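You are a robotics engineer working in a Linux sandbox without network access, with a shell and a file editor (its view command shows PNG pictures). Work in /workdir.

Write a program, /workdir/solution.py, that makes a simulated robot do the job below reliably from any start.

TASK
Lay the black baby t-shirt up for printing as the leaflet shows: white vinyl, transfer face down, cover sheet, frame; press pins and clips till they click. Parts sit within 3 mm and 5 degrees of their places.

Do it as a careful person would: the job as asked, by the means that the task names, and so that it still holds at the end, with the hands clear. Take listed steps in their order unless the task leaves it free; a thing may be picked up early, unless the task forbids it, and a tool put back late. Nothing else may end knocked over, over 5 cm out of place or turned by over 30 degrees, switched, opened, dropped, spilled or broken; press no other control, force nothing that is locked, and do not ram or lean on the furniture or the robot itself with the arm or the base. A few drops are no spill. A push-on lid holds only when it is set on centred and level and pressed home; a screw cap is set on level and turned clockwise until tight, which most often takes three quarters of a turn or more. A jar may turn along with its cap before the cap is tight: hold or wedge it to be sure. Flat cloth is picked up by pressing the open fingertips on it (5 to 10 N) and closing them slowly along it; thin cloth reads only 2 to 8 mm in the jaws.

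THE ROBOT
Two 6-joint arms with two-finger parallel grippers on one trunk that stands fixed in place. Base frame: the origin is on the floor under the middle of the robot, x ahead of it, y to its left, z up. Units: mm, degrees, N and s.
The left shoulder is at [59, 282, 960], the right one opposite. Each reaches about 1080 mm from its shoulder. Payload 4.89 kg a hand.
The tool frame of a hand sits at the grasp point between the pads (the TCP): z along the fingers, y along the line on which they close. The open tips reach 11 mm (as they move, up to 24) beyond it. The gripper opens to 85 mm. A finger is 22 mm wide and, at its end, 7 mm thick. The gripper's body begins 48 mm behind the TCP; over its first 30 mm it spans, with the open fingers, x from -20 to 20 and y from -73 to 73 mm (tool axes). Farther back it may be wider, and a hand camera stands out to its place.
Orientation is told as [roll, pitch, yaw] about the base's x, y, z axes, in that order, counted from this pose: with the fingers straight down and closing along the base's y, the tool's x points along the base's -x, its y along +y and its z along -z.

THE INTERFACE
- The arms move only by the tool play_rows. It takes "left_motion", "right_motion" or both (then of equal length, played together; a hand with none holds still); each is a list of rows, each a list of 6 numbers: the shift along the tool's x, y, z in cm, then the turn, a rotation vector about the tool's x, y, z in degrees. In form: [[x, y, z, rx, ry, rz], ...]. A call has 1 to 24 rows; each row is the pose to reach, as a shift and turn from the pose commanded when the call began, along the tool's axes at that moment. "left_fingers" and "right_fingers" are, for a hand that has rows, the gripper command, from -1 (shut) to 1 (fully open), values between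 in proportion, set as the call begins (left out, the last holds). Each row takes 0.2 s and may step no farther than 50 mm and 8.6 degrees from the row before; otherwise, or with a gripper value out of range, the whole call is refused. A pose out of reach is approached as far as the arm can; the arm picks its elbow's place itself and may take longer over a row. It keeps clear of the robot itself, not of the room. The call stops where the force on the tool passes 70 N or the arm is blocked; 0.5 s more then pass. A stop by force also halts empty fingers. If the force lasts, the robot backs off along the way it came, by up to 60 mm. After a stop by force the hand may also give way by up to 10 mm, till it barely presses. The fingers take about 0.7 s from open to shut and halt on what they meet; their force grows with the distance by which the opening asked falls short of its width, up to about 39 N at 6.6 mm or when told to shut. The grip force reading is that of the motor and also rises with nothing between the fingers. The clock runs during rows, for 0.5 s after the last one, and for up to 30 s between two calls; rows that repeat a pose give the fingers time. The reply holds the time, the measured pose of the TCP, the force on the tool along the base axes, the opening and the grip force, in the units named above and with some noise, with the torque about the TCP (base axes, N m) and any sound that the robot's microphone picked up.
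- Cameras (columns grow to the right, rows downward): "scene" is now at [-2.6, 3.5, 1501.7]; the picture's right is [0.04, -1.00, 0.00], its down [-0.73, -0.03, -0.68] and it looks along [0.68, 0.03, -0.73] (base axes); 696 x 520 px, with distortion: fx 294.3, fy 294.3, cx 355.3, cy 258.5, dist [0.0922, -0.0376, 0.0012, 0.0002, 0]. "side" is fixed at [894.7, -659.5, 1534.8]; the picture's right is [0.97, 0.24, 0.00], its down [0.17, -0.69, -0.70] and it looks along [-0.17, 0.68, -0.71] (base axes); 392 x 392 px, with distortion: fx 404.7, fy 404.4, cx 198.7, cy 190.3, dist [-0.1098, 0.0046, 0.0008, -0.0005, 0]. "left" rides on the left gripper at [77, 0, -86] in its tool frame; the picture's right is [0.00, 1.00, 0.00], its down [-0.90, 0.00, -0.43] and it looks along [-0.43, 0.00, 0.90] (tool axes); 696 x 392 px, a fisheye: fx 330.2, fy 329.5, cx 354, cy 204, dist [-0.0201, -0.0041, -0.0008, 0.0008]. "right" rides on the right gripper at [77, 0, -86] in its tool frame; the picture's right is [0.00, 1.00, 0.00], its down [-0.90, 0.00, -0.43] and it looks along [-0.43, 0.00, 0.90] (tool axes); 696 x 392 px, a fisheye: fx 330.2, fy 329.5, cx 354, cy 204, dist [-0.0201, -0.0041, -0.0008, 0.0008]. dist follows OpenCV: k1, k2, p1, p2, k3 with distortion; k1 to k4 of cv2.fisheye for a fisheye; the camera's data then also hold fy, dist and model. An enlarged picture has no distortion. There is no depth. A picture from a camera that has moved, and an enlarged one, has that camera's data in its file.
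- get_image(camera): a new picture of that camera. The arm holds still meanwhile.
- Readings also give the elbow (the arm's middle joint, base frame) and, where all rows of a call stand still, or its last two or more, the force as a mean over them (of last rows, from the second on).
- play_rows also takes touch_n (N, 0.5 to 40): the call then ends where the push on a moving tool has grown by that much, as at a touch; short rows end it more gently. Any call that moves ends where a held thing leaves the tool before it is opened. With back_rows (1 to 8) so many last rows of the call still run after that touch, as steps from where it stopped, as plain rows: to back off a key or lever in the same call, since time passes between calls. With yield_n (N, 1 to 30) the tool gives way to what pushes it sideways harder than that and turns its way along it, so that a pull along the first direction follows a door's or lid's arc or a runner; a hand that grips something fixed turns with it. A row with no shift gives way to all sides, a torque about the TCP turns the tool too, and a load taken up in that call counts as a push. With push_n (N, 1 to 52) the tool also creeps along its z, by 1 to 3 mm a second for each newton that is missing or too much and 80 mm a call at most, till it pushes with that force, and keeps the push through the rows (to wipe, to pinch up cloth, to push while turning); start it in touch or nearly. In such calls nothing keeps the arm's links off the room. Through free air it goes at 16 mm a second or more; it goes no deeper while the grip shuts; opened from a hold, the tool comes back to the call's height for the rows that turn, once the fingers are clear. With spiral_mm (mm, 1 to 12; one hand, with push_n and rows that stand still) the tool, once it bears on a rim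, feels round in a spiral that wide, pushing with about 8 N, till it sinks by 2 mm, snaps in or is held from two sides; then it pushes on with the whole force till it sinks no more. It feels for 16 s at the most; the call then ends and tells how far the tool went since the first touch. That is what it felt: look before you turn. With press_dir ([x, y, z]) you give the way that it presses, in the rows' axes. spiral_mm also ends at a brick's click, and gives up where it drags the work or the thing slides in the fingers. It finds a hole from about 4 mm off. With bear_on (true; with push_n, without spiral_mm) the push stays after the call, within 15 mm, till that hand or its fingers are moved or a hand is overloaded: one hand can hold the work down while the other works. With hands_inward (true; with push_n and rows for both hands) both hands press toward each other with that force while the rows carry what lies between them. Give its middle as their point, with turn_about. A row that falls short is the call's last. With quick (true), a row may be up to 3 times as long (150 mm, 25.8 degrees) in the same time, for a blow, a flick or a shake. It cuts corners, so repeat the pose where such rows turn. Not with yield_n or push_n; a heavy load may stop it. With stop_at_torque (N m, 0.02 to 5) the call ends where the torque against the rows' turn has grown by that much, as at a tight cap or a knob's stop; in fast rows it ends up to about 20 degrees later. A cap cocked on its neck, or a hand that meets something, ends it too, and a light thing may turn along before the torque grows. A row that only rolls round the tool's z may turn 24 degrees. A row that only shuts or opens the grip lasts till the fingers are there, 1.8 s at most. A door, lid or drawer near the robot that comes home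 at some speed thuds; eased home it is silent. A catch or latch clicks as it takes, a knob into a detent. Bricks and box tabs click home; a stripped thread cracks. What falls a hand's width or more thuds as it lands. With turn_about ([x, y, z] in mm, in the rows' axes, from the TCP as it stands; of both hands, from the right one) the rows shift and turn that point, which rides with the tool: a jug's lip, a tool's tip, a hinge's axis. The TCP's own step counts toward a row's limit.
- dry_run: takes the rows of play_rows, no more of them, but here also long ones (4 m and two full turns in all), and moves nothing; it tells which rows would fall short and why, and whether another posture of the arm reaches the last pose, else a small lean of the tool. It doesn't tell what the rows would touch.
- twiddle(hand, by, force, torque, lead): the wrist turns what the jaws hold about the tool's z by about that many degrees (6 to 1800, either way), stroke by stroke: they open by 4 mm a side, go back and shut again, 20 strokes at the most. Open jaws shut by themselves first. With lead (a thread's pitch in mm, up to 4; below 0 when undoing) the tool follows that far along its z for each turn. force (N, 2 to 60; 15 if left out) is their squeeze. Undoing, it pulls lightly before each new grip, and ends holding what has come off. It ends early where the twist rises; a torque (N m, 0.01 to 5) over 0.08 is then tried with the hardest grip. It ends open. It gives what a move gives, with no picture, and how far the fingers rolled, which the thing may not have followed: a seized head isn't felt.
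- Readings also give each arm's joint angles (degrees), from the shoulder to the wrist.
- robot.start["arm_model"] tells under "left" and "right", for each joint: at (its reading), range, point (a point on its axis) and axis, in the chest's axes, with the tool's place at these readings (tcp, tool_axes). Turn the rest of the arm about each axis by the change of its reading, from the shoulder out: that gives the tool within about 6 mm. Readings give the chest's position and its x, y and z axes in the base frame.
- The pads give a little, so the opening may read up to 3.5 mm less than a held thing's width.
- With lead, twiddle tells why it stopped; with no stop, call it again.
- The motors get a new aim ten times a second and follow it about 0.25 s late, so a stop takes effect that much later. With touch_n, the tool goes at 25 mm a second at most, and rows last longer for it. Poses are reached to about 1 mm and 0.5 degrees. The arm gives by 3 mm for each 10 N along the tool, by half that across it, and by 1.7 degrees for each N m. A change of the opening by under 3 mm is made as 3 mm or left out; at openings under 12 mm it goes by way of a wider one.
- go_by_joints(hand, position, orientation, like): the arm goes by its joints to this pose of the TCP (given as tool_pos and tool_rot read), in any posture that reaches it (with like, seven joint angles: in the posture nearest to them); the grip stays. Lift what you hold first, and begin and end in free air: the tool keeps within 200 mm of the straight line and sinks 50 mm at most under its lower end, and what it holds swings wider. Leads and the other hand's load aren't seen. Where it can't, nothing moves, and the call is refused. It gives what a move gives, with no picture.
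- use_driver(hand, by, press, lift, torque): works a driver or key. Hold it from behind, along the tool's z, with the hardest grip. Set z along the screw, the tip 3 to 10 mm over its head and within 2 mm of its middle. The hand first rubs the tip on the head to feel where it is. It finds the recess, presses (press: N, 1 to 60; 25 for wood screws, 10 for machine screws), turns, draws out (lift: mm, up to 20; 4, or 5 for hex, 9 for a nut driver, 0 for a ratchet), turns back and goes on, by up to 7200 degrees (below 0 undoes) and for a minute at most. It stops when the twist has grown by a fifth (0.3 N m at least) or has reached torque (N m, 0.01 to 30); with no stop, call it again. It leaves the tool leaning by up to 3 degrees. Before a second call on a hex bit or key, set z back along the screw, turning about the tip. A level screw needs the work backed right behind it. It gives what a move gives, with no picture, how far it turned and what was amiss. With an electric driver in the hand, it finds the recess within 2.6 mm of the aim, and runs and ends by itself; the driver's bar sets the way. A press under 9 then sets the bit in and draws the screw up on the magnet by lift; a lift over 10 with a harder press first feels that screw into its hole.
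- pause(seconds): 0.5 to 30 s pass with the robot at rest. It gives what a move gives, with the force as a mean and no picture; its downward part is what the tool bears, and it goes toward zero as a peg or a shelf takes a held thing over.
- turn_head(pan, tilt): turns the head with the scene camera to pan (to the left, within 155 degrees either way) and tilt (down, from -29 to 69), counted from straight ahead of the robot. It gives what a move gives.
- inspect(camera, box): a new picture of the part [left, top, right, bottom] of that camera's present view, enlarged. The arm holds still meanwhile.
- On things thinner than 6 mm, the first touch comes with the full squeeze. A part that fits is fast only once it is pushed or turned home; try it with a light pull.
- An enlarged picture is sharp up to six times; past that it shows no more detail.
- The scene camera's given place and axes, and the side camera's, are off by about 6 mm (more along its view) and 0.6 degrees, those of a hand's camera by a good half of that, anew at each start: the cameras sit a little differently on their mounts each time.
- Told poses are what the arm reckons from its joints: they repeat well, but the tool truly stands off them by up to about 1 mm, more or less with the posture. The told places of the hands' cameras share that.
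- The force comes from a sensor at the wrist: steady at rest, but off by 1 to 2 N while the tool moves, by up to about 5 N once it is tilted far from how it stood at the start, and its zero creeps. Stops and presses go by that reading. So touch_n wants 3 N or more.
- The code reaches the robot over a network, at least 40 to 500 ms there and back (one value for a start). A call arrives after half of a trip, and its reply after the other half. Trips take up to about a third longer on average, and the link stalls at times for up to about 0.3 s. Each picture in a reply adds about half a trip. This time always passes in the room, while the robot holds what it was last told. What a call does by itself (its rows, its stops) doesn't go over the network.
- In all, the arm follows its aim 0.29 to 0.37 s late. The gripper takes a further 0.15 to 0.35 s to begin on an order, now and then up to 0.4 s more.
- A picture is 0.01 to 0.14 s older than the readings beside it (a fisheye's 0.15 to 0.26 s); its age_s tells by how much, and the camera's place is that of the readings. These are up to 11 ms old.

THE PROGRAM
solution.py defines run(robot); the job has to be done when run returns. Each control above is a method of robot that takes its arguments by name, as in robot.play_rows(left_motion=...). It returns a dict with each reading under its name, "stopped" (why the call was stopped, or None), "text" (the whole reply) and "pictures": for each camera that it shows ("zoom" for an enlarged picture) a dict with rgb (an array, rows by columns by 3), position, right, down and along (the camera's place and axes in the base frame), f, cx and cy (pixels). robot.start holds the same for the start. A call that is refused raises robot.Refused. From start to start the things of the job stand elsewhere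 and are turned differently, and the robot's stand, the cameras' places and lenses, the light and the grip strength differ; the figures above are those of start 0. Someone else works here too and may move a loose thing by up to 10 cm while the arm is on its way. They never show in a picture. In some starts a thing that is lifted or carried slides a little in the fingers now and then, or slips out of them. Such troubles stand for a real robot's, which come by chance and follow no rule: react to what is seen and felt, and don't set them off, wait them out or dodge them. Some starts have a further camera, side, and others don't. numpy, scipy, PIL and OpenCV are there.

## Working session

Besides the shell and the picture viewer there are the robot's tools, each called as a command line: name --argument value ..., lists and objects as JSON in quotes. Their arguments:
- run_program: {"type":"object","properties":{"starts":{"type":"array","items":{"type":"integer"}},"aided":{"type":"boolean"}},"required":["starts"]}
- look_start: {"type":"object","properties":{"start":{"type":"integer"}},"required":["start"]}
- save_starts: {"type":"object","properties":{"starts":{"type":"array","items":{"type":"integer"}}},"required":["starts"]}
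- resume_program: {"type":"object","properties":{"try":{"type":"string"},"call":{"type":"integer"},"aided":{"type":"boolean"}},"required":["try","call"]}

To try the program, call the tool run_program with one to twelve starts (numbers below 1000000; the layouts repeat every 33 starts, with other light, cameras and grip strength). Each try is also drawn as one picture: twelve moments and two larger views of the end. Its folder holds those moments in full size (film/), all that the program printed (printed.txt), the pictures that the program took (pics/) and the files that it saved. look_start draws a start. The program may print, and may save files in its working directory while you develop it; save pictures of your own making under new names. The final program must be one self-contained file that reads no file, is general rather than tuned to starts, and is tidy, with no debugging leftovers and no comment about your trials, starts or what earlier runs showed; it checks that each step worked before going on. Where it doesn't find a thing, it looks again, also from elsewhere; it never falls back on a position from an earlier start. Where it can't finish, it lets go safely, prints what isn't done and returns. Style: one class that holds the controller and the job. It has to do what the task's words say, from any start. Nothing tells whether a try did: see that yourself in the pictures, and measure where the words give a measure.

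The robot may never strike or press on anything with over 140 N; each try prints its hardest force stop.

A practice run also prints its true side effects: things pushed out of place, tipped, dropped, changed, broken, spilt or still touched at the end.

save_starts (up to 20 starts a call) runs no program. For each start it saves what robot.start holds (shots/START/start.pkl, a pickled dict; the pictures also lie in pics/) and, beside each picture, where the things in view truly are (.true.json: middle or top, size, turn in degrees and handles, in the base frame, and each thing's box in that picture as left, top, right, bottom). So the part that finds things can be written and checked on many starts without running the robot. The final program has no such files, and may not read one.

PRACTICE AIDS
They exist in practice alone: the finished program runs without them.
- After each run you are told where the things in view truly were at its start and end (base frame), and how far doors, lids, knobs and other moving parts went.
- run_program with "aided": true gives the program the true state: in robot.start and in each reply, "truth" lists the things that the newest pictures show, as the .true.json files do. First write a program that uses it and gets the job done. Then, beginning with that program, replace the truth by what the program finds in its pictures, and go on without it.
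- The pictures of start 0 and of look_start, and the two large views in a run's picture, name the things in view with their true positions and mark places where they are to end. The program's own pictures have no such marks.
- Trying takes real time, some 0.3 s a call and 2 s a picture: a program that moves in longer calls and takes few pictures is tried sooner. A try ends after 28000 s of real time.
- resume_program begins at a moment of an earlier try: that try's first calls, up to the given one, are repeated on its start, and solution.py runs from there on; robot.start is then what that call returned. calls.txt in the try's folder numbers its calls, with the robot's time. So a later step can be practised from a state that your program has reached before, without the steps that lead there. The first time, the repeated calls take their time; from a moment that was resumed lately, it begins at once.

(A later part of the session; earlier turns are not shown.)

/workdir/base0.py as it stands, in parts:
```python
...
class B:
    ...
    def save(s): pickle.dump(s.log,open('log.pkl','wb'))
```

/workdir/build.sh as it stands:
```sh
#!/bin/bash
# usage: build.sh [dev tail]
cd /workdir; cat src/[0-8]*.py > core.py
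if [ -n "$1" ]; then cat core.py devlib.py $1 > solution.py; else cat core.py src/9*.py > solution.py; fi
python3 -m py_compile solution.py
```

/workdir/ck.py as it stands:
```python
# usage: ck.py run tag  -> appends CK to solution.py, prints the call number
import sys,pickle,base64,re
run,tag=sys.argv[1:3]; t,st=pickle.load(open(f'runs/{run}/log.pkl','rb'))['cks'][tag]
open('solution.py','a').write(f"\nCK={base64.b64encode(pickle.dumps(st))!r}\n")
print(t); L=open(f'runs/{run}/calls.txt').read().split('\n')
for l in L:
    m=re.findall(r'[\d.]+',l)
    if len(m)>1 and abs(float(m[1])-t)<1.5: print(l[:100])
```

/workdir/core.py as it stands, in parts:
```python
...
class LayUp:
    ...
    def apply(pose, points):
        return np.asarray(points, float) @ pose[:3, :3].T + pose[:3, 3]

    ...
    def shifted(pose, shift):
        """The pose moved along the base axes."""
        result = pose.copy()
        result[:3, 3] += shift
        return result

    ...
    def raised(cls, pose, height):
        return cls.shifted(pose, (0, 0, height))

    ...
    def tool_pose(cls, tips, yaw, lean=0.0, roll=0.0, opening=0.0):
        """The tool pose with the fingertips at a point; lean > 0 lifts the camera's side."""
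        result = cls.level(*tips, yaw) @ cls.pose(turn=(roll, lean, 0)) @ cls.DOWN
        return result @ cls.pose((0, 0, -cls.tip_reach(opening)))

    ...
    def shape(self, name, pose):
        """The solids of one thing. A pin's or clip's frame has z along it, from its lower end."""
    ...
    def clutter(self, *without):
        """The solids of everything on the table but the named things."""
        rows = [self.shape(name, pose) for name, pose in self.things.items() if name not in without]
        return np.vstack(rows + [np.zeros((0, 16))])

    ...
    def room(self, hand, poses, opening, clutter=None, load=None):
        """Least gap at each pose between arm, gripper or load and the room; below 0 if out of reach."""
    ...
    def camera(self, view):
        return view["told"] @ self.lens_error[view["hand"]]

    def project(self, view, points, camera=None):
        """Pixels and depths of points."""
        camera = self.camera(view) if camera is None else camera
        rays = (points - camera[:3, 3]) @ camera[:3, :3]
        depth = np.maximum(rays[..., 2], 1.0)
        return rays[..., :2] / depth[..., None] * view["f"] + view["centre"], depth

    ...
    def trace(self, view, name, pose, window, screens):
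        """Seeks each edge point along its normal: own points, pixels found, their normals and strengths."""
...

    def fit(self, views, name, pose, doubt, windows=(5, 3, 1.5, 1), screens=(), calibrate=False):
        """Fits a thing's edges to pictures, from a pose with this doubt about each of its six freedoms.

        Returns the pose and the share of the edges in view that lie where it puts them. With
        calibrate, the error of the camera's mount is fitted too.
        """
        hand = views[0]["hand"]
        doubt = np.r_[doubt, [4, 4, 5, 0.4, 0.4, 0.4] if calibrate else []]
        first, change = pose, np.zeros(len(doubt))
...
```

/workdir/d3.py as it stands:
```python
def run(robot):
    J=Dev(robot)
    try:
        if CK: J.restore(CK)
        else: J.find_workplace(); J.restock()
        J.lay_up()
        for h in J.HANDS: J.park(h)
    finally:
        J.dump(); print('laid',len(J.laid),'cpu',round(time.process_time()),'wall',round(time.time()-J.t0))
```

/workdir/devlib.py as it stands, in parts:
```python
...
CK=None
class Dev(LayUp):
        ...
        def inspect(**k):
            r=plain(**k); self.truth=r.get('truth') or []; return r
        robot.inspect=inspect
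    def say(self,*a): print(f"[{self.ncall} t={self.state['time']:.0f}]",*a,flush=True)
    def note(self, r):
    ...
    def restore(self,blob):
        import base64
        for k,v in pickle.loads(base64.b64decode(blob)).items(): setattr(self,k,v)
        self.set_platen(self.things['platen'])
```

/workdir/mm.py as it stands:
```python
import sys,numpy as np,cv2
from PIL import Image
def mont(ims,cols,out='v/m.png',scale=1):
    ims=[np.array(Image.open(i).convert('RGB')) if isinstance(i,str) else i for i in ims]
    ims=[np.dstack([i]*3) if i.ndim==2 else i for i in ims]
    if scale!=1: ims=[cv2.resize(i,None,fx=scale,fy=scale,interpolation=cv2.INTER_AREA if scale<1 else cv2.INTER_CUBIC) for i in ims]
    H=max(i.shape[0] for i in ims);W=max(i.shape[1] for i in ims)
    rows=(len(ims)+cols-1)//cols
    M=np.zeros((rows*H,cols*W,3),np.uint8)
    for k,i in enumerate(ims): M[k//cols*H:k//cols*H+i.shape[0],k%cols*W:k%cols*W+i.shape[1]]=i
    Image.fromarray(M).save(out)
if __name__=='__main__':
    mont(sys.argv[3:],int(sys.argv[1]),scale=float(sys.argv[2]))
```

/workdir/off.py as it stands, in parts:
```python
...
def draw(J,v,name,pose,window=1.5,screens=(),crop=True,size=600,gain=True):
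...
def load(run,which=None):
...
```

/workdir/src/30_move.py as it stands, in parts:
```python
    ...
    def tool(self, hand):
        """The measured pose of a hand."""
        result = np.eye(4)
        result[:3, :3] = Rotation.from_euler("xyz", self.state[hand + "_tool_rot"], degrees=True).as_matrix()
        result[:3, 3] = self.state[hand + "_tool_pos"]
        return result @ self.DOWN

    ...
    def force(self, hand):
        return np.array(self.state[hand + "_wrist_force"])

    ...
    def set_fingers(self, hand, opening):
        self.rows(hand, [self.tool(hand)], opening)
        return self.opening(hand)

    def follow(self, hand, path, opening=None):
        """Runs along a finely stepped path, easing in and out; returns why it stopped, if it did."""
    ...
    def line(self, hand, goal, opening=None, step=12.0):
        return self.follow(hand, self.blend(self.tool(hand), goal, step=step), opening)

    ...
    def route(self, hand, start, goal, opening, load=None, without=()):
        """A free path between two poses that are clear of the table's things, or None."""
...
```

```bash
cd /workdir && python3 - <<'E'
s=open('devlib.py').read()
s=s.replace("""print(f"[{self.ncall} t={self.state['time']:.0f}]",*a,flush=True)""","""print(f"[{self.ncall} t={self.state['time']:.0f}]",*a,flush=True,file=open('log.txt','a'))""")
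open('devlib.py','w').write(s)
s=open('d3.py').read()
s=s.replace("    finally:","    except Exception as e:\n        J.say(traceback.format_exc()); print('ERR',repr(e))\n    finally:")
open('d3.py','w').write(s)
E
for s in 34 36 40 39 38 35 37; do echo == $s; grep -n "pad" runs/023_start$s/printed.txt | grep -v stock | head -9 | cut -c1-150; grep -m1 "laid True\|laid False" runs/023_start$s/printed.txt;  grep -m1 "rests" runs/023_start$s/printed.txt; done
```

```text
== 34
3:[78 t=189] MOVE pad lay right lean 16.0 w 3.0 out [0. 0. 0.] from [707. 149. 720. -92.   0.] goal [ 732. -100.  742.  -90.    0.]
4:[83 t=206] remeasure pad 0.91 [ 0.13 -0.26  0.48 -0.   -0.   -0.04]
9:[91 t=221]       true-model pad [ 0.6  0.1 -4.1] tilt 3 0 yaw -92.0 -92
11:[93 t=225]       true-model pad [ 0.   2.6 -2.1] tilt 4 0 yaw -91.0 -90
14:[95 t=228]       true-model pad [ 0.3  2.6 -2.1] tilt 5 0 yaw -91.0 -90
19:[101 t=238]       true-model pad [10.1 -1.7 -2.3] tilt 1 0 yaw -94.0 -90
[98 t=234] laid True [ 0.7  -0.25  5.25  0.22 -0.2   0.22]
[101 t=238] rests 0.19 [ 1.06 -0.58  6.4  -0.88  1.    0.33]
== 36
3:[58 t=149] MOVE pad lay left lean -0.0 w 3.0 out [0. 0. 0.] from [757. 350. 721. -94.   0.] goal [782. 100. 742. -90.   0.]
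4:[60 t=152] remeasure pad 0.92 [ 0.18 -0.26  0.48 -0.   -0.    0.05]
9:[68 t=168]       true-model pad [ 0.5 -1.2 -1.8] tilt 0 0 yaw -94.0 -94
11:[70 t=172]       true-model pad [ 1.1 -0.2 -0.2] tilt 1 0 yaw -90.0 -90
14:[72 t=175]       true-model pad [ 0.6 -0.3 -0.1] tilt 1 0 yaw -90.0 -90
19:[81 t=189]       true-model pad [ 8.3 -1.6 -4. ] tilt 1 0 yaw -94.0 -90
[78 t=185] laid True [-0.48  0.36  7.19 -0.11  0.03 -0.32]
[81 t=189] rests 0.38 [-0.56  0.31  9.03 -0.93  0.74 -0.67]
== 40
3:[58 t=128] MOVE pad lay right lean -24.0 w 3.0 out [0. 0. 0.] from [760. 153. 721. -90.   0.] goal [782. -50. 743. -90.   0.]
4:[63 t=144] remeasure pad 0.9 [ 0.84 -0.04  0.97 -0.    0.01 -0.07]
9:[70 t=156]       true-model pad [ 0.8  1.3 -2.6] tilt 0 0 yaw -89.0 -90
11:[72 t=160]       true-model pad [ 0.7  1.1 -2. ] tilt 0 0 yaw -90.0 -90
14:[74 t=162]       true-model pad [ 0.9  1.6 -2. ] tilt 1 0 yaw -91.0 -90
19:[82 t=172]       true-model pad [ 7.5 -0.7 -0.3] tilt 1 0 yaw -94.0 -90
[79 t=169] laid True [-0.84  0.46  2.79  0.05 -0.07 -0.41]
[82 t=172] rests 0.35 [-1.3   0.59  3.34 -0.46 -0.07 -0.73]
== 39
3:[58 t=138] MOVE pad lay right lean 16.0 w 3.0 out [0. 0. 0.] from [733. 122. 721. -86.   0.] goal [733. -99. 743. -90.   0.]
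4:[63 t=155] remeasure pad 0.93 [ 0.3  -0.98 -0.36 -0.   -0.   -0.05]
9:[70 t=169]       true-model pad [ 1.1 -0.7 -1.3] tilt 0 0 yaw -86.0 -86
11:[72 t=172]       true-model pad [ 1.  -0.5 -1.1] tilt 0 0 yaw -90.0 -90
14:[74 t=175]       true-model pad [ 0.8 -0.6 -1.9] tilt 0 0 yaw -90.0 -90
19:[80 t=183]       true-model pad [ 0.6  0.  -3.8] tilt 1 0 yaw -90.0 -90
[77 t=180] laid True [-0.62  0.37  6.34  0.14  0.06 -0.04]
[80 t=183] rests 0.93 [-0.35  1.86  3.5   0.92 -0.38  0.26]
== 38
3:[57 t=143] MOVE pad lay right lean 8.0 w 3.0 out [0. 0. 0.] from [708. 144. 721. -88.   0.] goal [732. -49. 743. -90.   0.]
4:[59 t=147] remeasure pad 0.9 [-0.2  -0.06  0.14 -0.   -0.   -0.  ]
9:[65 t=160]       true-model pad [ 0.3  0.5 -1.2] tilt 0 0 yaw -88.0 -88
11:[67 t=164]       true-model pad [ 0.4 -1.3 -1. ] tilt 2 0 yaw -90.0 -90
14:[69 t=167]       true-model pad [ 0.5 -0.7 -1.1] tilt 1 0 yaw -90.0 -90
19:[76 t=178]       true-model pad [-0.   0.  -4.9] tilt 0 0 yaw -90.0 -90
[73 t=175] laid True [ 0.51 -0.4   5.91 -0.16  0.14  0.27]
[76 t=178] rests 0.55 [ 1.    0.26  3.45 -1.23  0.09  0.51]
== 35
3:[58 t=144] MOVE pad lay left lean -8.0 w 3.0 out [0. 0. 0.] from [750. 253. 720. -92.   0.] goal [782.  50. 742. -90.   0.]
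4:[60 t=150] remeasure pad 0.89 [-0.4  -0.06  0.47 -0.   -0.    0.  ]
9:[69 t=168]       true-model pad [ 0.7 -0.1 -0.4] tilt 0 0 yaw -92.0 -92
11:[71 t=172]       true-model pad [ 1.  -0.2 -1.2] tilt 1 0 yaw -90.0 -90
14:[73 t=175]       true-model pad [-0.1 -0.3 -1. ] tilt 1 0 yaw -90.0 -90
19:[79 t=184]       true-model pad [ 0.5 -0.5 -4.7] tilt 0 0 yaw -90.0 -90
[76 t=180] laid True [-0.02 -0.49  5.38  0.08  0.03 -0.04]
[79 t=184] rests 0.79 [ 0.48  0.8   2.58 -0.13 -0.49 -0.17]
== 37
3:[56 t=124] MOVE pad drag left lean 0.0 w 0.0 out [ 6.95 39.39  0.  ] from [ 752.  167.  720. -176.    0.] goal [ 759.  206.  720. -176.    0.]
4:[61 t=146] remeasure pad 0.98 [-0.26 -0.58  0.02 -0.    0.    0.1 ]
9:[71 t=164] MOVE pad drag left lean 0.0 w 0.0 out [ 6.95 39.39  0.  ] from [ 752.  167.  720. -175.    0.] goal [ 759.  207.  720. -175.    0.]
10:[73 t=172] remeasure pad 0.98 [ 0.01  0.1   0.55  0.   -0.   -0.08]
15:[83 t=190] MOVE pad drag left lean 0.0 w 0.0 out [ 6.95 39.39  0.  ] from [ 752.  167.  720. -175.    0.] goal [ 759.  206.  720. -175.    0.]
16:[85 t=198] remeasure pad 0.97 [ 0.16  0.07  0.6   0.   -0.   -0.09]
21:[93 t=215] MOVE pad drag left lean 0.0 w 0.0 out [ 6.95 39.39  0.  ] from [ 752.  167.  720. -175.    0.] goal [ 759.  207.  720. -175.    0.]
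22:[95 t=223] remeasure pad 0.98 [ 0.04  0.21  0.55  0.   -0.   -0.08]
27:[103 t=239] MOVE pad drag left lean 0.0 w 0.0 out [ 6.95 39.39  0.  ] from [ 752.  167.  720. -175.    0.] goal [ 759.  206.  720. -175.    0.]
[404 t=936] laid True [ 0.49 -0.14  3.23  0.13  0.14  0.3 ]
[407 t=940] rests 0.8 [ 0.12 -0.08  1.73 -0.24  0.4   0.3 ]
```

```bash
cd /workdir && cat > t7.py <<'E'
from off import *
import sys
ims=[]
for r in sys.argv[1:]:
    J,V=load(r,lambda v:False)
    ims+=[v['rgb'] for v in V if 'lay_flat' in v['tag'] and not v['laid']][1:3]
mont([cv2.resize(i,(640,640*i.shape[0]//i.shape[1])) for i in ims],2)
E
python3 t7.py 023_start36 023_start40 023_start35
```

```text
(no output)
```

View /workdir/v/m.png

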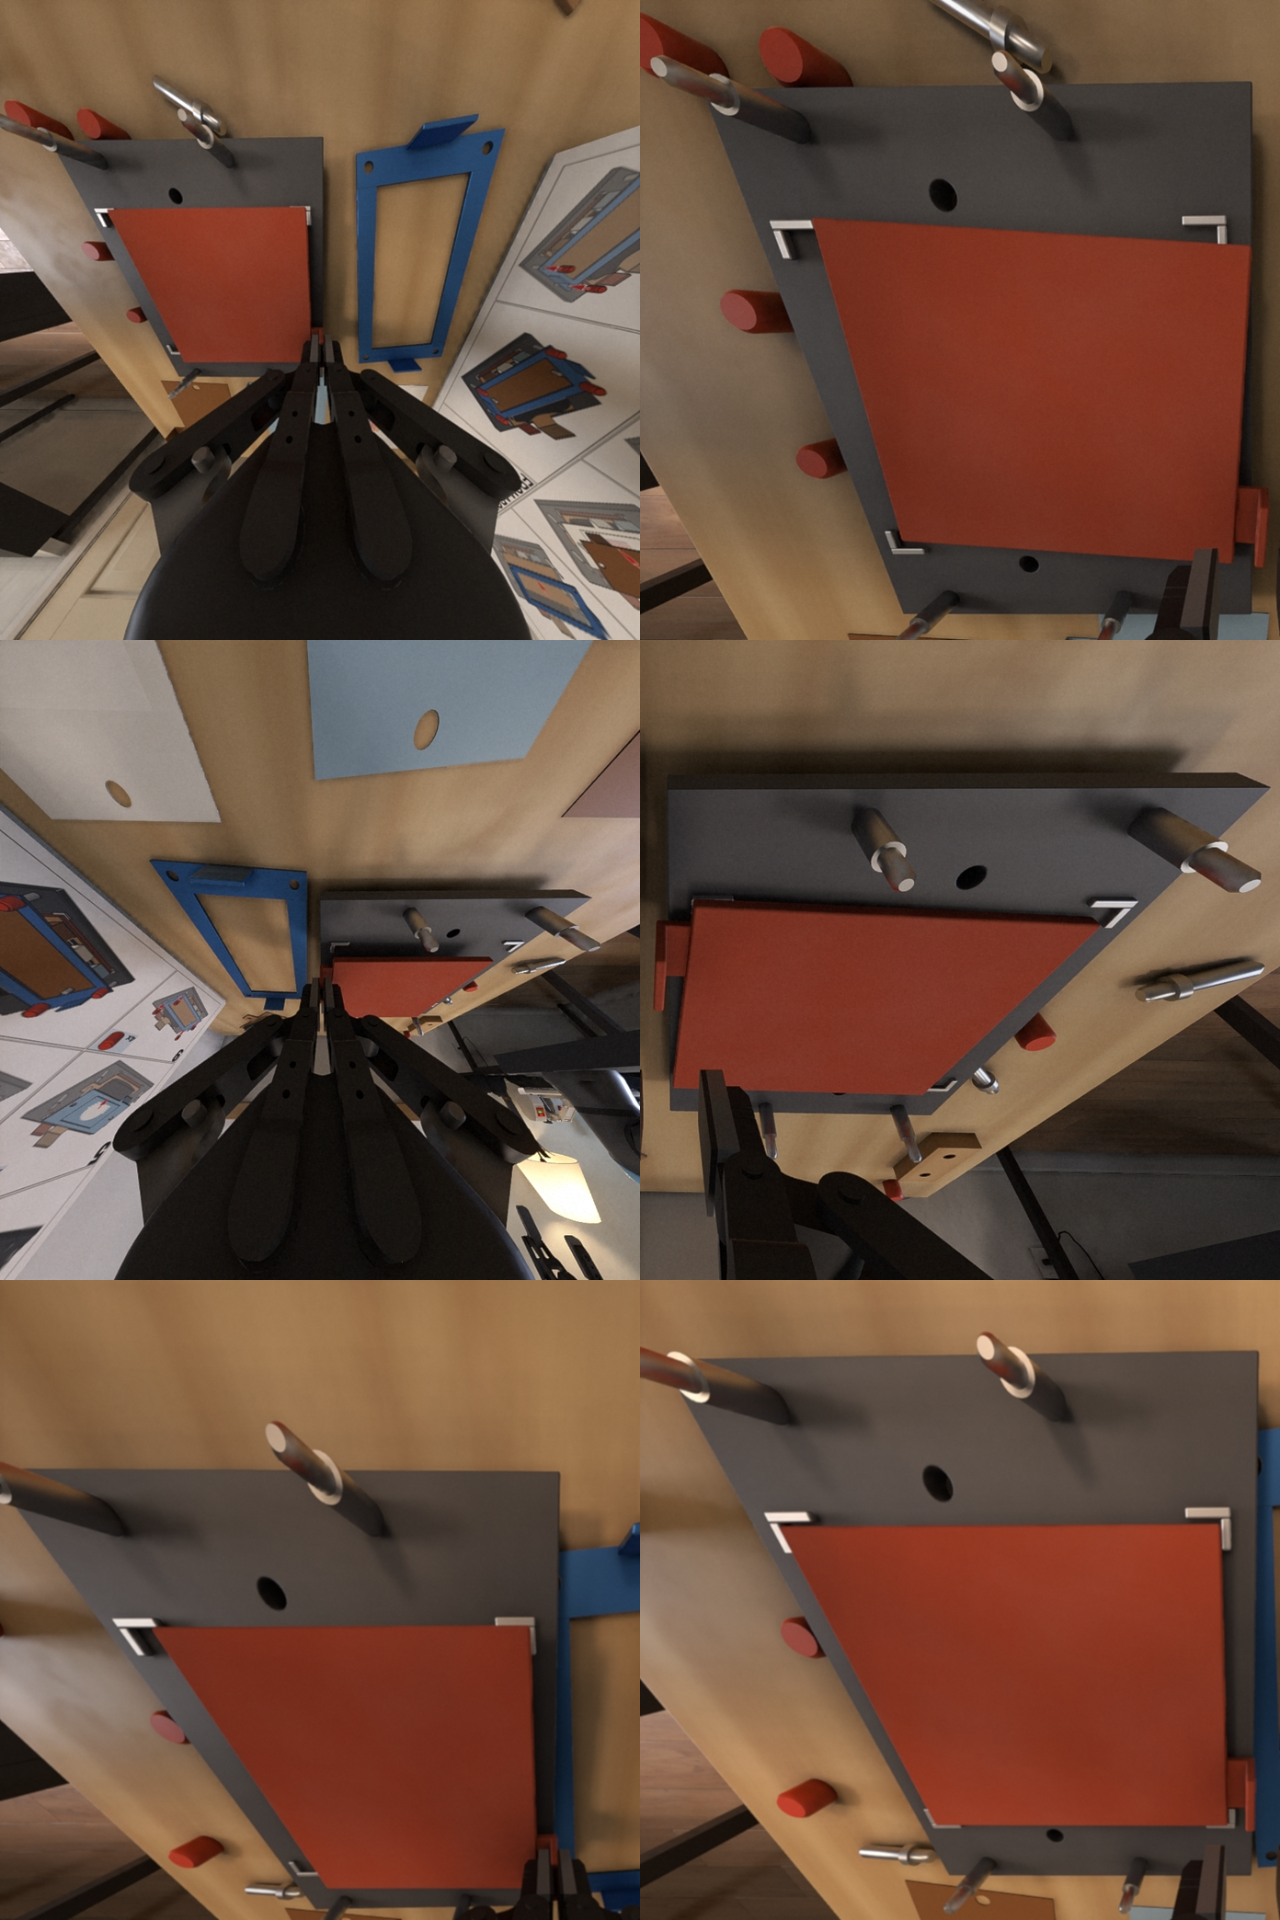

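```bash
cd /workdir && cat > t7.py <<'E'
from off import *
import sys
ims=[]
for r in sys.argv[1:]:
    J,V=load(r,lambda v:False)
    for v in V:
        if not v['laid'] and (v['held'] or 'lay_flat' in v['tag']):
            print(r,v['n'],v['tool'][:3,3],[t for t in v['truth'] if t['name']=='silicone pad'])
            if v['held'] and len(ims)<6: ims.append(v['rgb'])
mont([cv2.resize(i,(426,426*i.shape[0]//i.shape[1])) for i in ims],3)
E
python3 t7.py 023_start38 023_start34; ls runs/023_start38/film; grep -c side runs/023_start3*/calls.txt; for s in 0 1 2 3 4 5 6 7; do ls shots/$s/pics | grep -c side; done
```

```text
023_start38 65 [813.8 107.1 832.5] [{'name': 'silicone pad', 'centre': [733.0, 146.0, 811.0], 'size': [124.0, 163.0, 24.0], 'yaw': -88.0, 'tilt': 0, 'foot_top_z': [798.0, 824.0]}]
023_start38 67 [835.9 -93.9 832.1] [{'name': 'silicone pad', 'centre': [757.0, -52.0, 811.0], 'size': [124.0, 163.0, 24.0], 'yaw': -90.0, 'tilt': 2, 'foot_top_z': [795.0, 826.0]}]
023_start38 69 [836.6 -92.4 790.2] [{'name': 'silicone pad', 'centre': [757.0, -51.0, 769.0], 'size': [124.0, 163.0, 24.0], 'yaw': -90.0, 'tilt': 1, 'foot_top_z': [755.0, 783.0]}]
023_start38 76 [836.5 -91.2 828.7] [{'name': 'silicone pad', 'centre': [756.0, -50.0, 755.0], 'size': [124.0, 163.0, 24.0], 'yaw': -90.0, 'tilt': 0, 'foot_top_z': [743.0, 767.0]}]
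023_start34 91 [809.7 100.8 833.5] [{'name': 'silicone pad', 'centre': [732.0, 148.0, 809.0], 'size': [124.0, 163.0, 24.0], 'yaw': -92.0, 'tilt': 3, 'foot_top_z': [793.0, 825.0]}]
023_start34 93 [ 835.9 -142.9  836.6] [{'name': 'silicone pad', 'centre': [757.0, -98.0, 809.0], 'size': [124.0, 163.0, 24.0], 'yaw': -91.0, 'tilt': 4, 'foot_top_z': [791.0, 828.0]}]
023_start34 95 [ 835.8 -141.3  794.5] [{'name': 'silicone pad', 'centre': [757.0, -97.0, 767.0], 'size': [124.0, 163.0, 24.0], 'yaw': -91.0, 'tilt': 5, 'foot_top_z': [748.0, 787.0]}]
023_start34 101 [ 837.8 -139.9  828.8] [{'name': 'silicone pad', 'centre': [766.0, -102.0, 757.0], 'size': [124.0, 163.0, 24.0], 'yaw': -94.0, 'tilt': 1, 'foot_top_z': [743.0, 771.0]}]
00_0s.png
01_41s.png
02_73s.png
03_125s.png
04_184s.png
05_265s.png
06_331s.png
07_462s.png
08_639s.png
09_832s.png
10_924s.png
11_1030s.png
runs/023_start33/calls.txt:0
runs/023_start34/calls.txt:0
runs/023_start35/calls.txt:0
runs/023_start36/calls.txt:0
runs/023_start37/calls.txt:0
runs/023_start38/calls.txt:0
runs/023_start39/calls.txt:0
3
3
3
3
3
3
3
3
```

View /workdir/v/m.png

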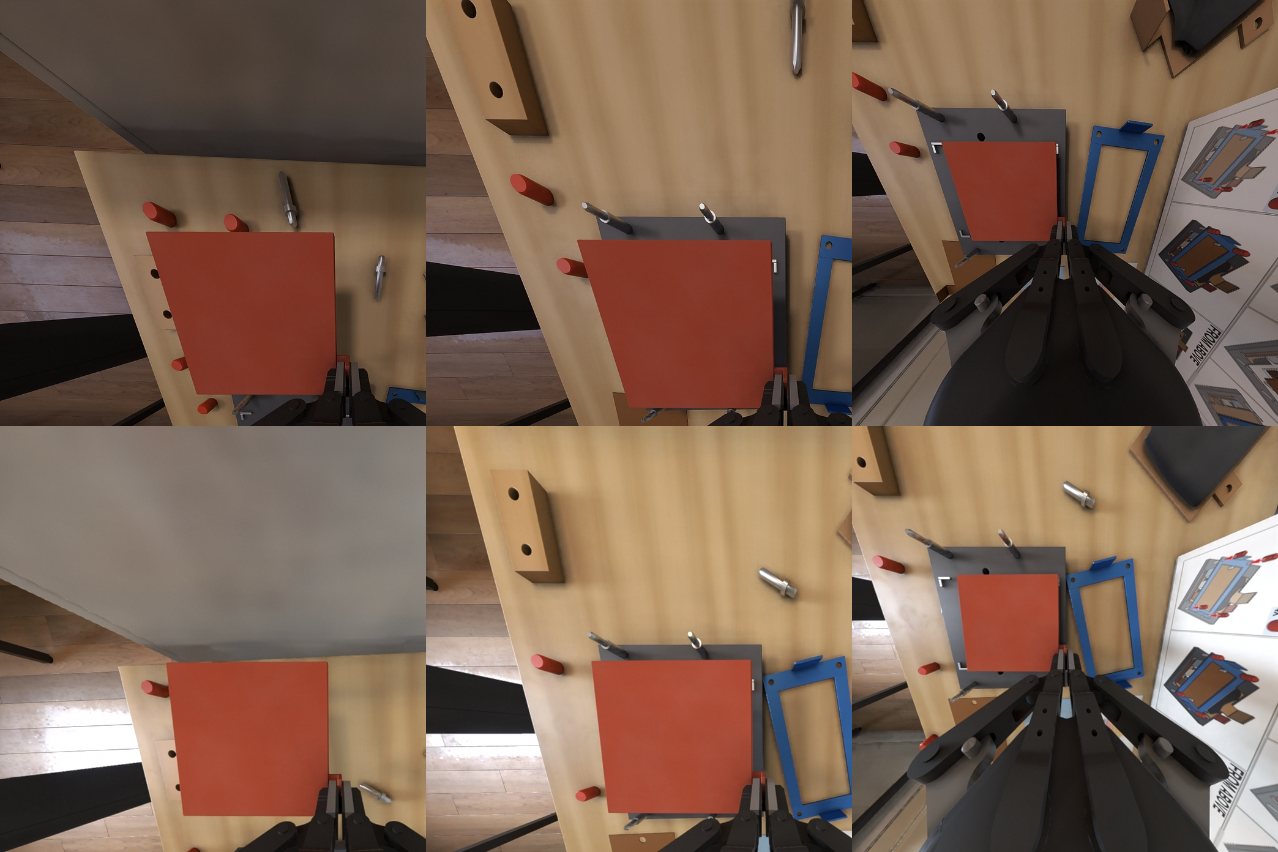

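```bash
cd /workdir && cat > d4.py <<'E'
def run(robot):
    J=Dev(robot); J.restore(CK); hand='right'
    from PIL import Image
    def shot(tag):
        r=robot.inspect(camera='left',box=[230,100,470,340])['pictures']['zoom']; Image.fromarray(r['rgb']).save(f'z_{tag}.png')
    t0=J.tool(hand); c=J.apply(J.things['platen'],(0,-40,10))
    # left camera low, from the left side
    best=None
    for yaw in range(0,360,15):
        for lean in (-30,-40,-20,40,50,60):
            pose=J.tool_pose((0,0,0),yaw,lean); cam=pose@J.LENS
            pose=J.shifted(pose,c-270*cam[:3,2]-cam[:3,3]); cam=pose@J.LENS
            if cam[1,2]<-0.6 and cam[0,2]>-0.2 and J.room('left',[pose],85.,J.clutter())[0]>15:
                if best is None or cam[2,2]>best[0]: best=(cam[2,2],pose,yaw,lean)
    print(best[0],best[2:],best[1][:3,3])
    path=J.route('left',J.tool('left'),best[1],85.); J.follow('left',path,85.)
    for i,h in enumerate((30,10,0,-4,-8,-11,-14)):
        J.line(hand,J.raised(t0,h),step=3.); shot(i); print(h,J.force(hand),J.state['right_wrist_torque'])
    J.set_fingers(hand,18.); shot(7)
E
./build.sh d4.py; python3 ck.py 023_start38 c0; sed -n 64,70p runs/023_start38/calls.txt
```

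```text
133.4
54 133.4 s play_rows
55 133.7 s inspect
64 159.9 s play_rows
65 160.2 s inspect
66 163.8 s play_rows
67 164.2 s inspect
68 166.8 s play_rows
69 167.1 s inspect
70 169.2 s play_rows
```

resume_program --try "023_start38" --call 69

```text
start 38: the program ran to its end; ended at 198 s after 18 calls; force stops 0; side effects: none; picture: runs/024_start38/film.png
truly, at the start (base frame, mm): silicone pad middle [732.0, 145.0, 732.0], turned -88.0 degrees; black baby t-shirt middle [990.0, 186.0, 735.0], turned 126.0 degrees; white vinyl sheet middle [778.0, -281.0, 729.0], turned -91.0 degrees; sunrise transfer card middle [930.0, -272.0, 729.0], turned -91.0 degrees; brown cover sheet middle [635.0, -223.0, 729.0], turned -94.0 degrees; hold-down frame middle [918.0, -60.0, 732.0], turned -96.0 degrees; register pin middle [848.0, 191.0, 726.0], turned -90.0 degrees; register pin middle [748.0, 262.0, 726.0], turned 103.0 degrees; push clip middle [617.0, 244.0, 729.0], turned 98.0 degrees; push clip middle [597.0, 79.0, 729.0], turned -105.0 degrees; push clip middle [694.0, 237.0, 729.0], turned -29.0 degrees; push clip middle [613.0, 12.0, 729.0], turned -140.0 degrees; microfibre cloth middle [732.0, 502.0, 903.0], its own corners [[608.0, 372.0, 903.0], [852.0, 376.0, 904.0], [850.0, 623.0, 903.0], [607.0, 619.0, 904.0]], 100% lying open; grooved post middle [850.0, -482.0, 802.0], turned -90.0 degrees; sponge middle [910.0, 390.0, 916.0]; grooved post middle [912.0, -482.0, 802.0], turned -90.0 degrees
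truly, at the end (base frame, mm): silicone pad middle [763.0, -49.0, 757.0], turned -89.0 degrees; black baby t-shirt middle [990.0, 186.0, 735.0], turned 126.0 degrees; white vinyl sheet middle [778.0, -281.0, 729.0], turned -91.0 degrees; sunrise transfer card middle [930.0, -272.0, 729.0], turned -91.0 degrees; brown cover sheet middle [635.0, -223.0, 729.0], turned -94.0 degrees; hold-down frame middle [918.0, -60.0, 732.0], turned -96.0 degrees; register pin middle [848.0, 191.0, 726.0], turned -90.0 degrees; register pin middle [748.0, 262.0, 726.0], turned 103.0 degrees; push clip middle [617.0, 244.0, 729.0], turned 98.0 degrees; push clip middle [597.0, 79.0, 729.0], turned -105.0 degrees; push clip middle [694.0, 237.0, 729.0], turned -29.0 degrees; push clip middle [613.0, 12.0, 729.0], turned -140.0 degrees; pin block middle [600.0, 165.0, 727.0], turned -90.0 degrees; leaflet middle [1076.0, -160.0, 865.0], turned -90.0 degrees; sponge middle [910.0, 390.0, 916.0]; grooved post middle [850.0, -482.0, 802.0], turned -90.0 degrees
truly, parts that move: small spray bottle trigger turns from 0 (shut) to 20 (open) degrees: -0 at the start, -0 to -0 on the way, -0 at the end
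-0.4147116483891344 (270, -40) [692.1   81.94 848.11]
30 [-0.4  0.1 -1. ] [0.01, -0.11, -0.05]
10 [-0.3 -0.4 -0.5] [0.04, -0.09, 0.0]
0 [-0.6 -0.3 -0.9] [0.05, -0.15, -0.01]
-4 [ 0.  -0.1 -0.4] [0.01, -0.04, 0.0]
-8 [-0.2 -0.1 -0.6] [0.0, -0.07, -0.02]
-11 [0.1 0.3 1.9] [-0.05, -0.02, -0.01]
-14 [-1.1  0.5  8.2] [-0.17, 0.09, -0.04]
```

```bash
cd /workdir && python3 mm.py 4 0.46 runs/024_start38/z_[0-7].png; python3 -c "
from PIL import Image; print(Image.open('v/m.png').size)"
```

```text
(1280, 640)
```

View /workdir/v/m.png

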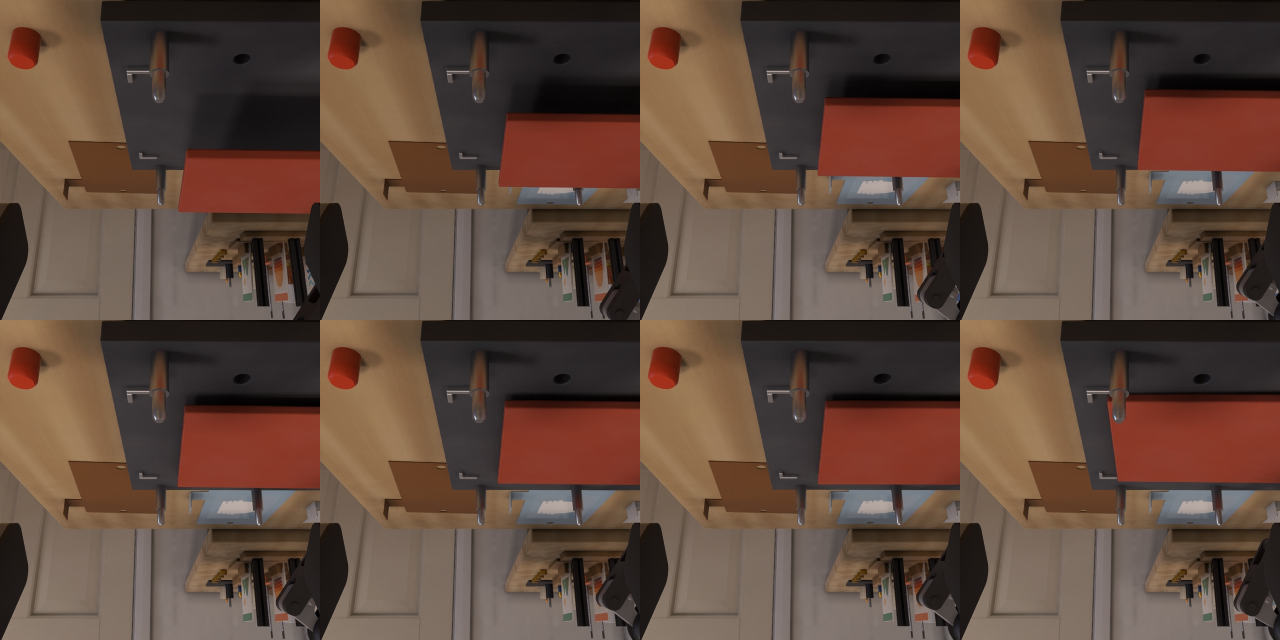

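```bash
cd /workdir && cat > t7.py <<'E'
from off import *
import sys
J,V=load('023_start35',lambda v:'calibrate' in v['tag'] or 'lay_flat' in v['tag'])
ims=[]
def patch(v,hand,x,y,z):
    P=J.platen[hand]; xs,ys=np.meshgrid(np.arange(-16,16,.1)+x,np.arange(-16,16,.1)+y)
    pts=J.apply(P,np.dstack([xs,ys,0*xs+z])); px=J.project(v,pts)[0].astype(np.float32)
    im=cv2.remap(v['rgb'],px[...,0],px[...,1],cv2.INTER_CUBIC); im=np.ascontiguousarray(im)
    for k in range(0,320,20): cv2.line(im,(k,0),(k,6),(0,255,0)); cv2.line(im,(0,k),(6,k),(0,255,0))
    cv2.line(im,(160,0),(160,320),(0,255,255)); cv2.line(im,(0,160),(320,160),(0,255,255))
    return im
cal=[v for v in V if 'calibrate' in v['tag']]
C=[(-62,-57),(62,-57),(-62,93),(62,93)]
for x,y in C:
    v=min(cal,key=lambda v:np.linalg.norm((J.camera(v)[:3,3]-J.apply(J.things['platen'],(x,y,0)))*[3,3,1]))
    ims.append(patch(v,v['hand'],x,y,2.5))
v=[v for v in V if 'lay_flat' in v['tag']][2]
for x,y in C: ims.append(patch(v,v['hand'],x,y,3.5))
mont(ims,4)
E
python3 t7.py
```

```text
(no output)
```

View /workdir/v/m.png

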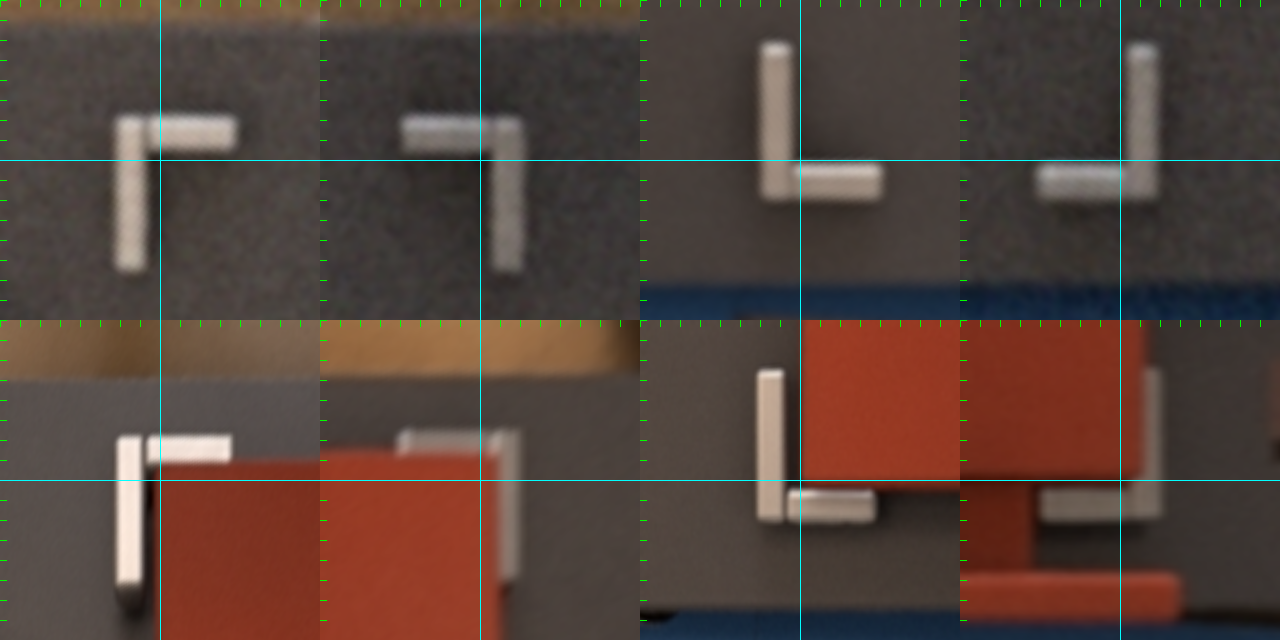

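```bash
cd /workdir && cat > t7.py <<'E'
from off import *
import sys
from scipy.optimize import least_squares
def S(k,e): 
    M=np.diag([1+e,k,1,1.]); M[0,3]=-39*e; M[1,3]=104.5*(1-k); return M
ims=[]
for r in sys.argv[1:]:
    J,V=load(r,lambda v:v['held'] and not v['laid'])
    H=[v for v in V if v['held'] and not v['laid']][-3:]
    held=H[0]['held']['pose']; hand=H[0]['hand']
    for v in H:
        P0=v['tool']@held
        best=max((np.sum(J.trace(v,'pad',P0@S(k,0),2.,())[3]),k) for k in np.arange(.7,1.01,.01))
        x=np.r_[np.zeros(6),best[1],0]
        for w in (6,3,1.5,1):
            T=lambda x:P0@J.pose((39,104.5,15))@J.pose(x[:3],x[3:6])@J.pose((-39,-104.5,-15))@S(*x[6:])
            own,px,n,st=J.trace(v,'pad',T(x),w,())
            def f(x):
                at,d=J.project(v,J.apply(T(x),own)); return np.r_[st*np.sum((at-px)*n,1)*d/v['f'],x[:3]/[1,.2,.05]*.3]
            x=least_squares(f,x,loss='cauchy',f_scale=w/4,x_scale=[1,1,1,1,1,1,.01,.01]).x
        t=[t for t in v['truth'] if t['name']=='silicone pad'][0]
        print(r,v['n'],hand,'camx',round(J.apply(np.linalg.inv(P0),J.camera(v)[:3,3])[0]),x[:6],(x[6:]*100),round(np.mean(np.abs(f(x))<.3),2),'true tilt',t['tilt'])
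    ims.append(draw(J,v,'pad',T(x),size=426))
mont(ims[:6],3)
E
python3 t7.py 023_start34 023_start35 023_start36 023_start38 023_start39 023_start40 023_start37; grep -h -m1 "width" runs/023_start{34,35,36,38,39,40}/printed.txt
```

```text
023_start34 91 right camx -4 [-0.79 -0.06 -0.    0.71 -3.14 -0.17] [83.27 -0.29] 0.97 true tilt 3
023_start34 93 right camx -4 [-0.65  0.36  0.    0.97 -3.43 -0.05] [83.9   0.73] 0.9 true tilt 4
023_start34 95 right camx -4 [-0.52  1.5   0.    1.31 -3.51 -0.03] [85.29  1.34] 0.9 true tilt 5
023_start35 69 left camx -54 [ 0.67  0.36  0.    0.64 -0.17  0.03] [85.03  1.01] 0.94 true tilt 0
023_start35 71 left camx -54 [-0.98  1.27 -0.   -3.1  -0.34  0.33] [78.82 -0.37] 0.92 true tilt 1
023_start35 73 left camx -54 [ 0.15  1.49  0.    0.26 -0.64  0.14] [85.54  0.97] 0.92 true tilt 1
023_start36 68 left camx -39 [ 0.27  0.42  0.    0.98 -0.12  0.35] [84.97  0.45] 0.97 true tilt 0
023_start36 70 left camx -39 [-0.35  0.86 -0.   -0.19 -0.32  0.54] [83.13 -0.06] 0.98 true tilt 1
023_start36 72 left camx -38 [ 0.23  1.91  0.    0.7  -0.61  0.42] [85.74  0.95] 0.94 true tilt 1
023_start38 65 right camx -21 [-0.05  0.05  0.    0.65 -0.1  -0.22] [83.86  0.61] 0.89 true tilt 0
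023_start38 67 right camx -21 [-1.13  0.64  0.    0.01 -0.45  0.04] [83.03 -0.1 ] 0.93 true tilt 2
023_start38 69 right camx -21 [-0.27  1.36  0.    0.54 -0.51 -0.2 ] [84.78  0.91] 0.93 true tilt 1
023_start39 70 right camx -6 [0.09 0.36 0.   0.39 0.23 0.03] [84.01 -0.1 ] 0.84 true tilt 0
023_start39 72 right camx -6 [-0.84  1.4   0.   -0.32 -0.55  0.49] [83.31  0.31] 0.85 true tilt 0
023_start39 74 right camx -6 [ 0.69  2.16  0.    0.79 -0.42 -0.14] [86.02  1.63] 0.9 true tilt 0
023_start40 70 right camx 152 [ 0.13  0.04  0.   -0.57 -0.8   1.19] [82.21  1.62] 0.93 true tilt 0
023_start40 72 right camx 152 [ 0.94  0.46 -0.    0.02 -0.21  0.34] [82.82 -0.69] 0.96 true tilt 0
023_start40 74 right camx 152 [ 4.2   0.    0.   -4.05 -2.36  3.9 ] [72.79 -0.58] 0.82 true tilt 1
023_start37 395 right camx 117 [ 0.5  -0.11 -0.    1.19  0.22 -0.46] [84.71 -2.42] 0.99 true tilt 0
023_start37 397 right camx 117 [ 0.11 -0.09 -0.    1.63  0.67 -0.99] [85.17  0.32] 0.98 true tilt 1
023_start37 399 right camx 117 [ -0.99   0.03   0.   -13.47  -5.93   6.17] [71.69  9.63] 0.87 true tilt 1
[88 t=217] width 3.1 39.5 [ 1.2 -0.2 -0.1]
[66 t=164] width 3.2 38.4 [-0.5 -0.1  0.1]
[65 t=164] width 3.2 28.9 [ 0.2  0.6 -0.9]
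[62 t=156] width 3.1 35.3 [-0.4 -0.2  0.2]
[67 t=165] width 3.3 44.2 [ 0.3  1.  -0.1]
[67 t=153] width 3.2 33.6 [-1.3  0.1  0.5]
```

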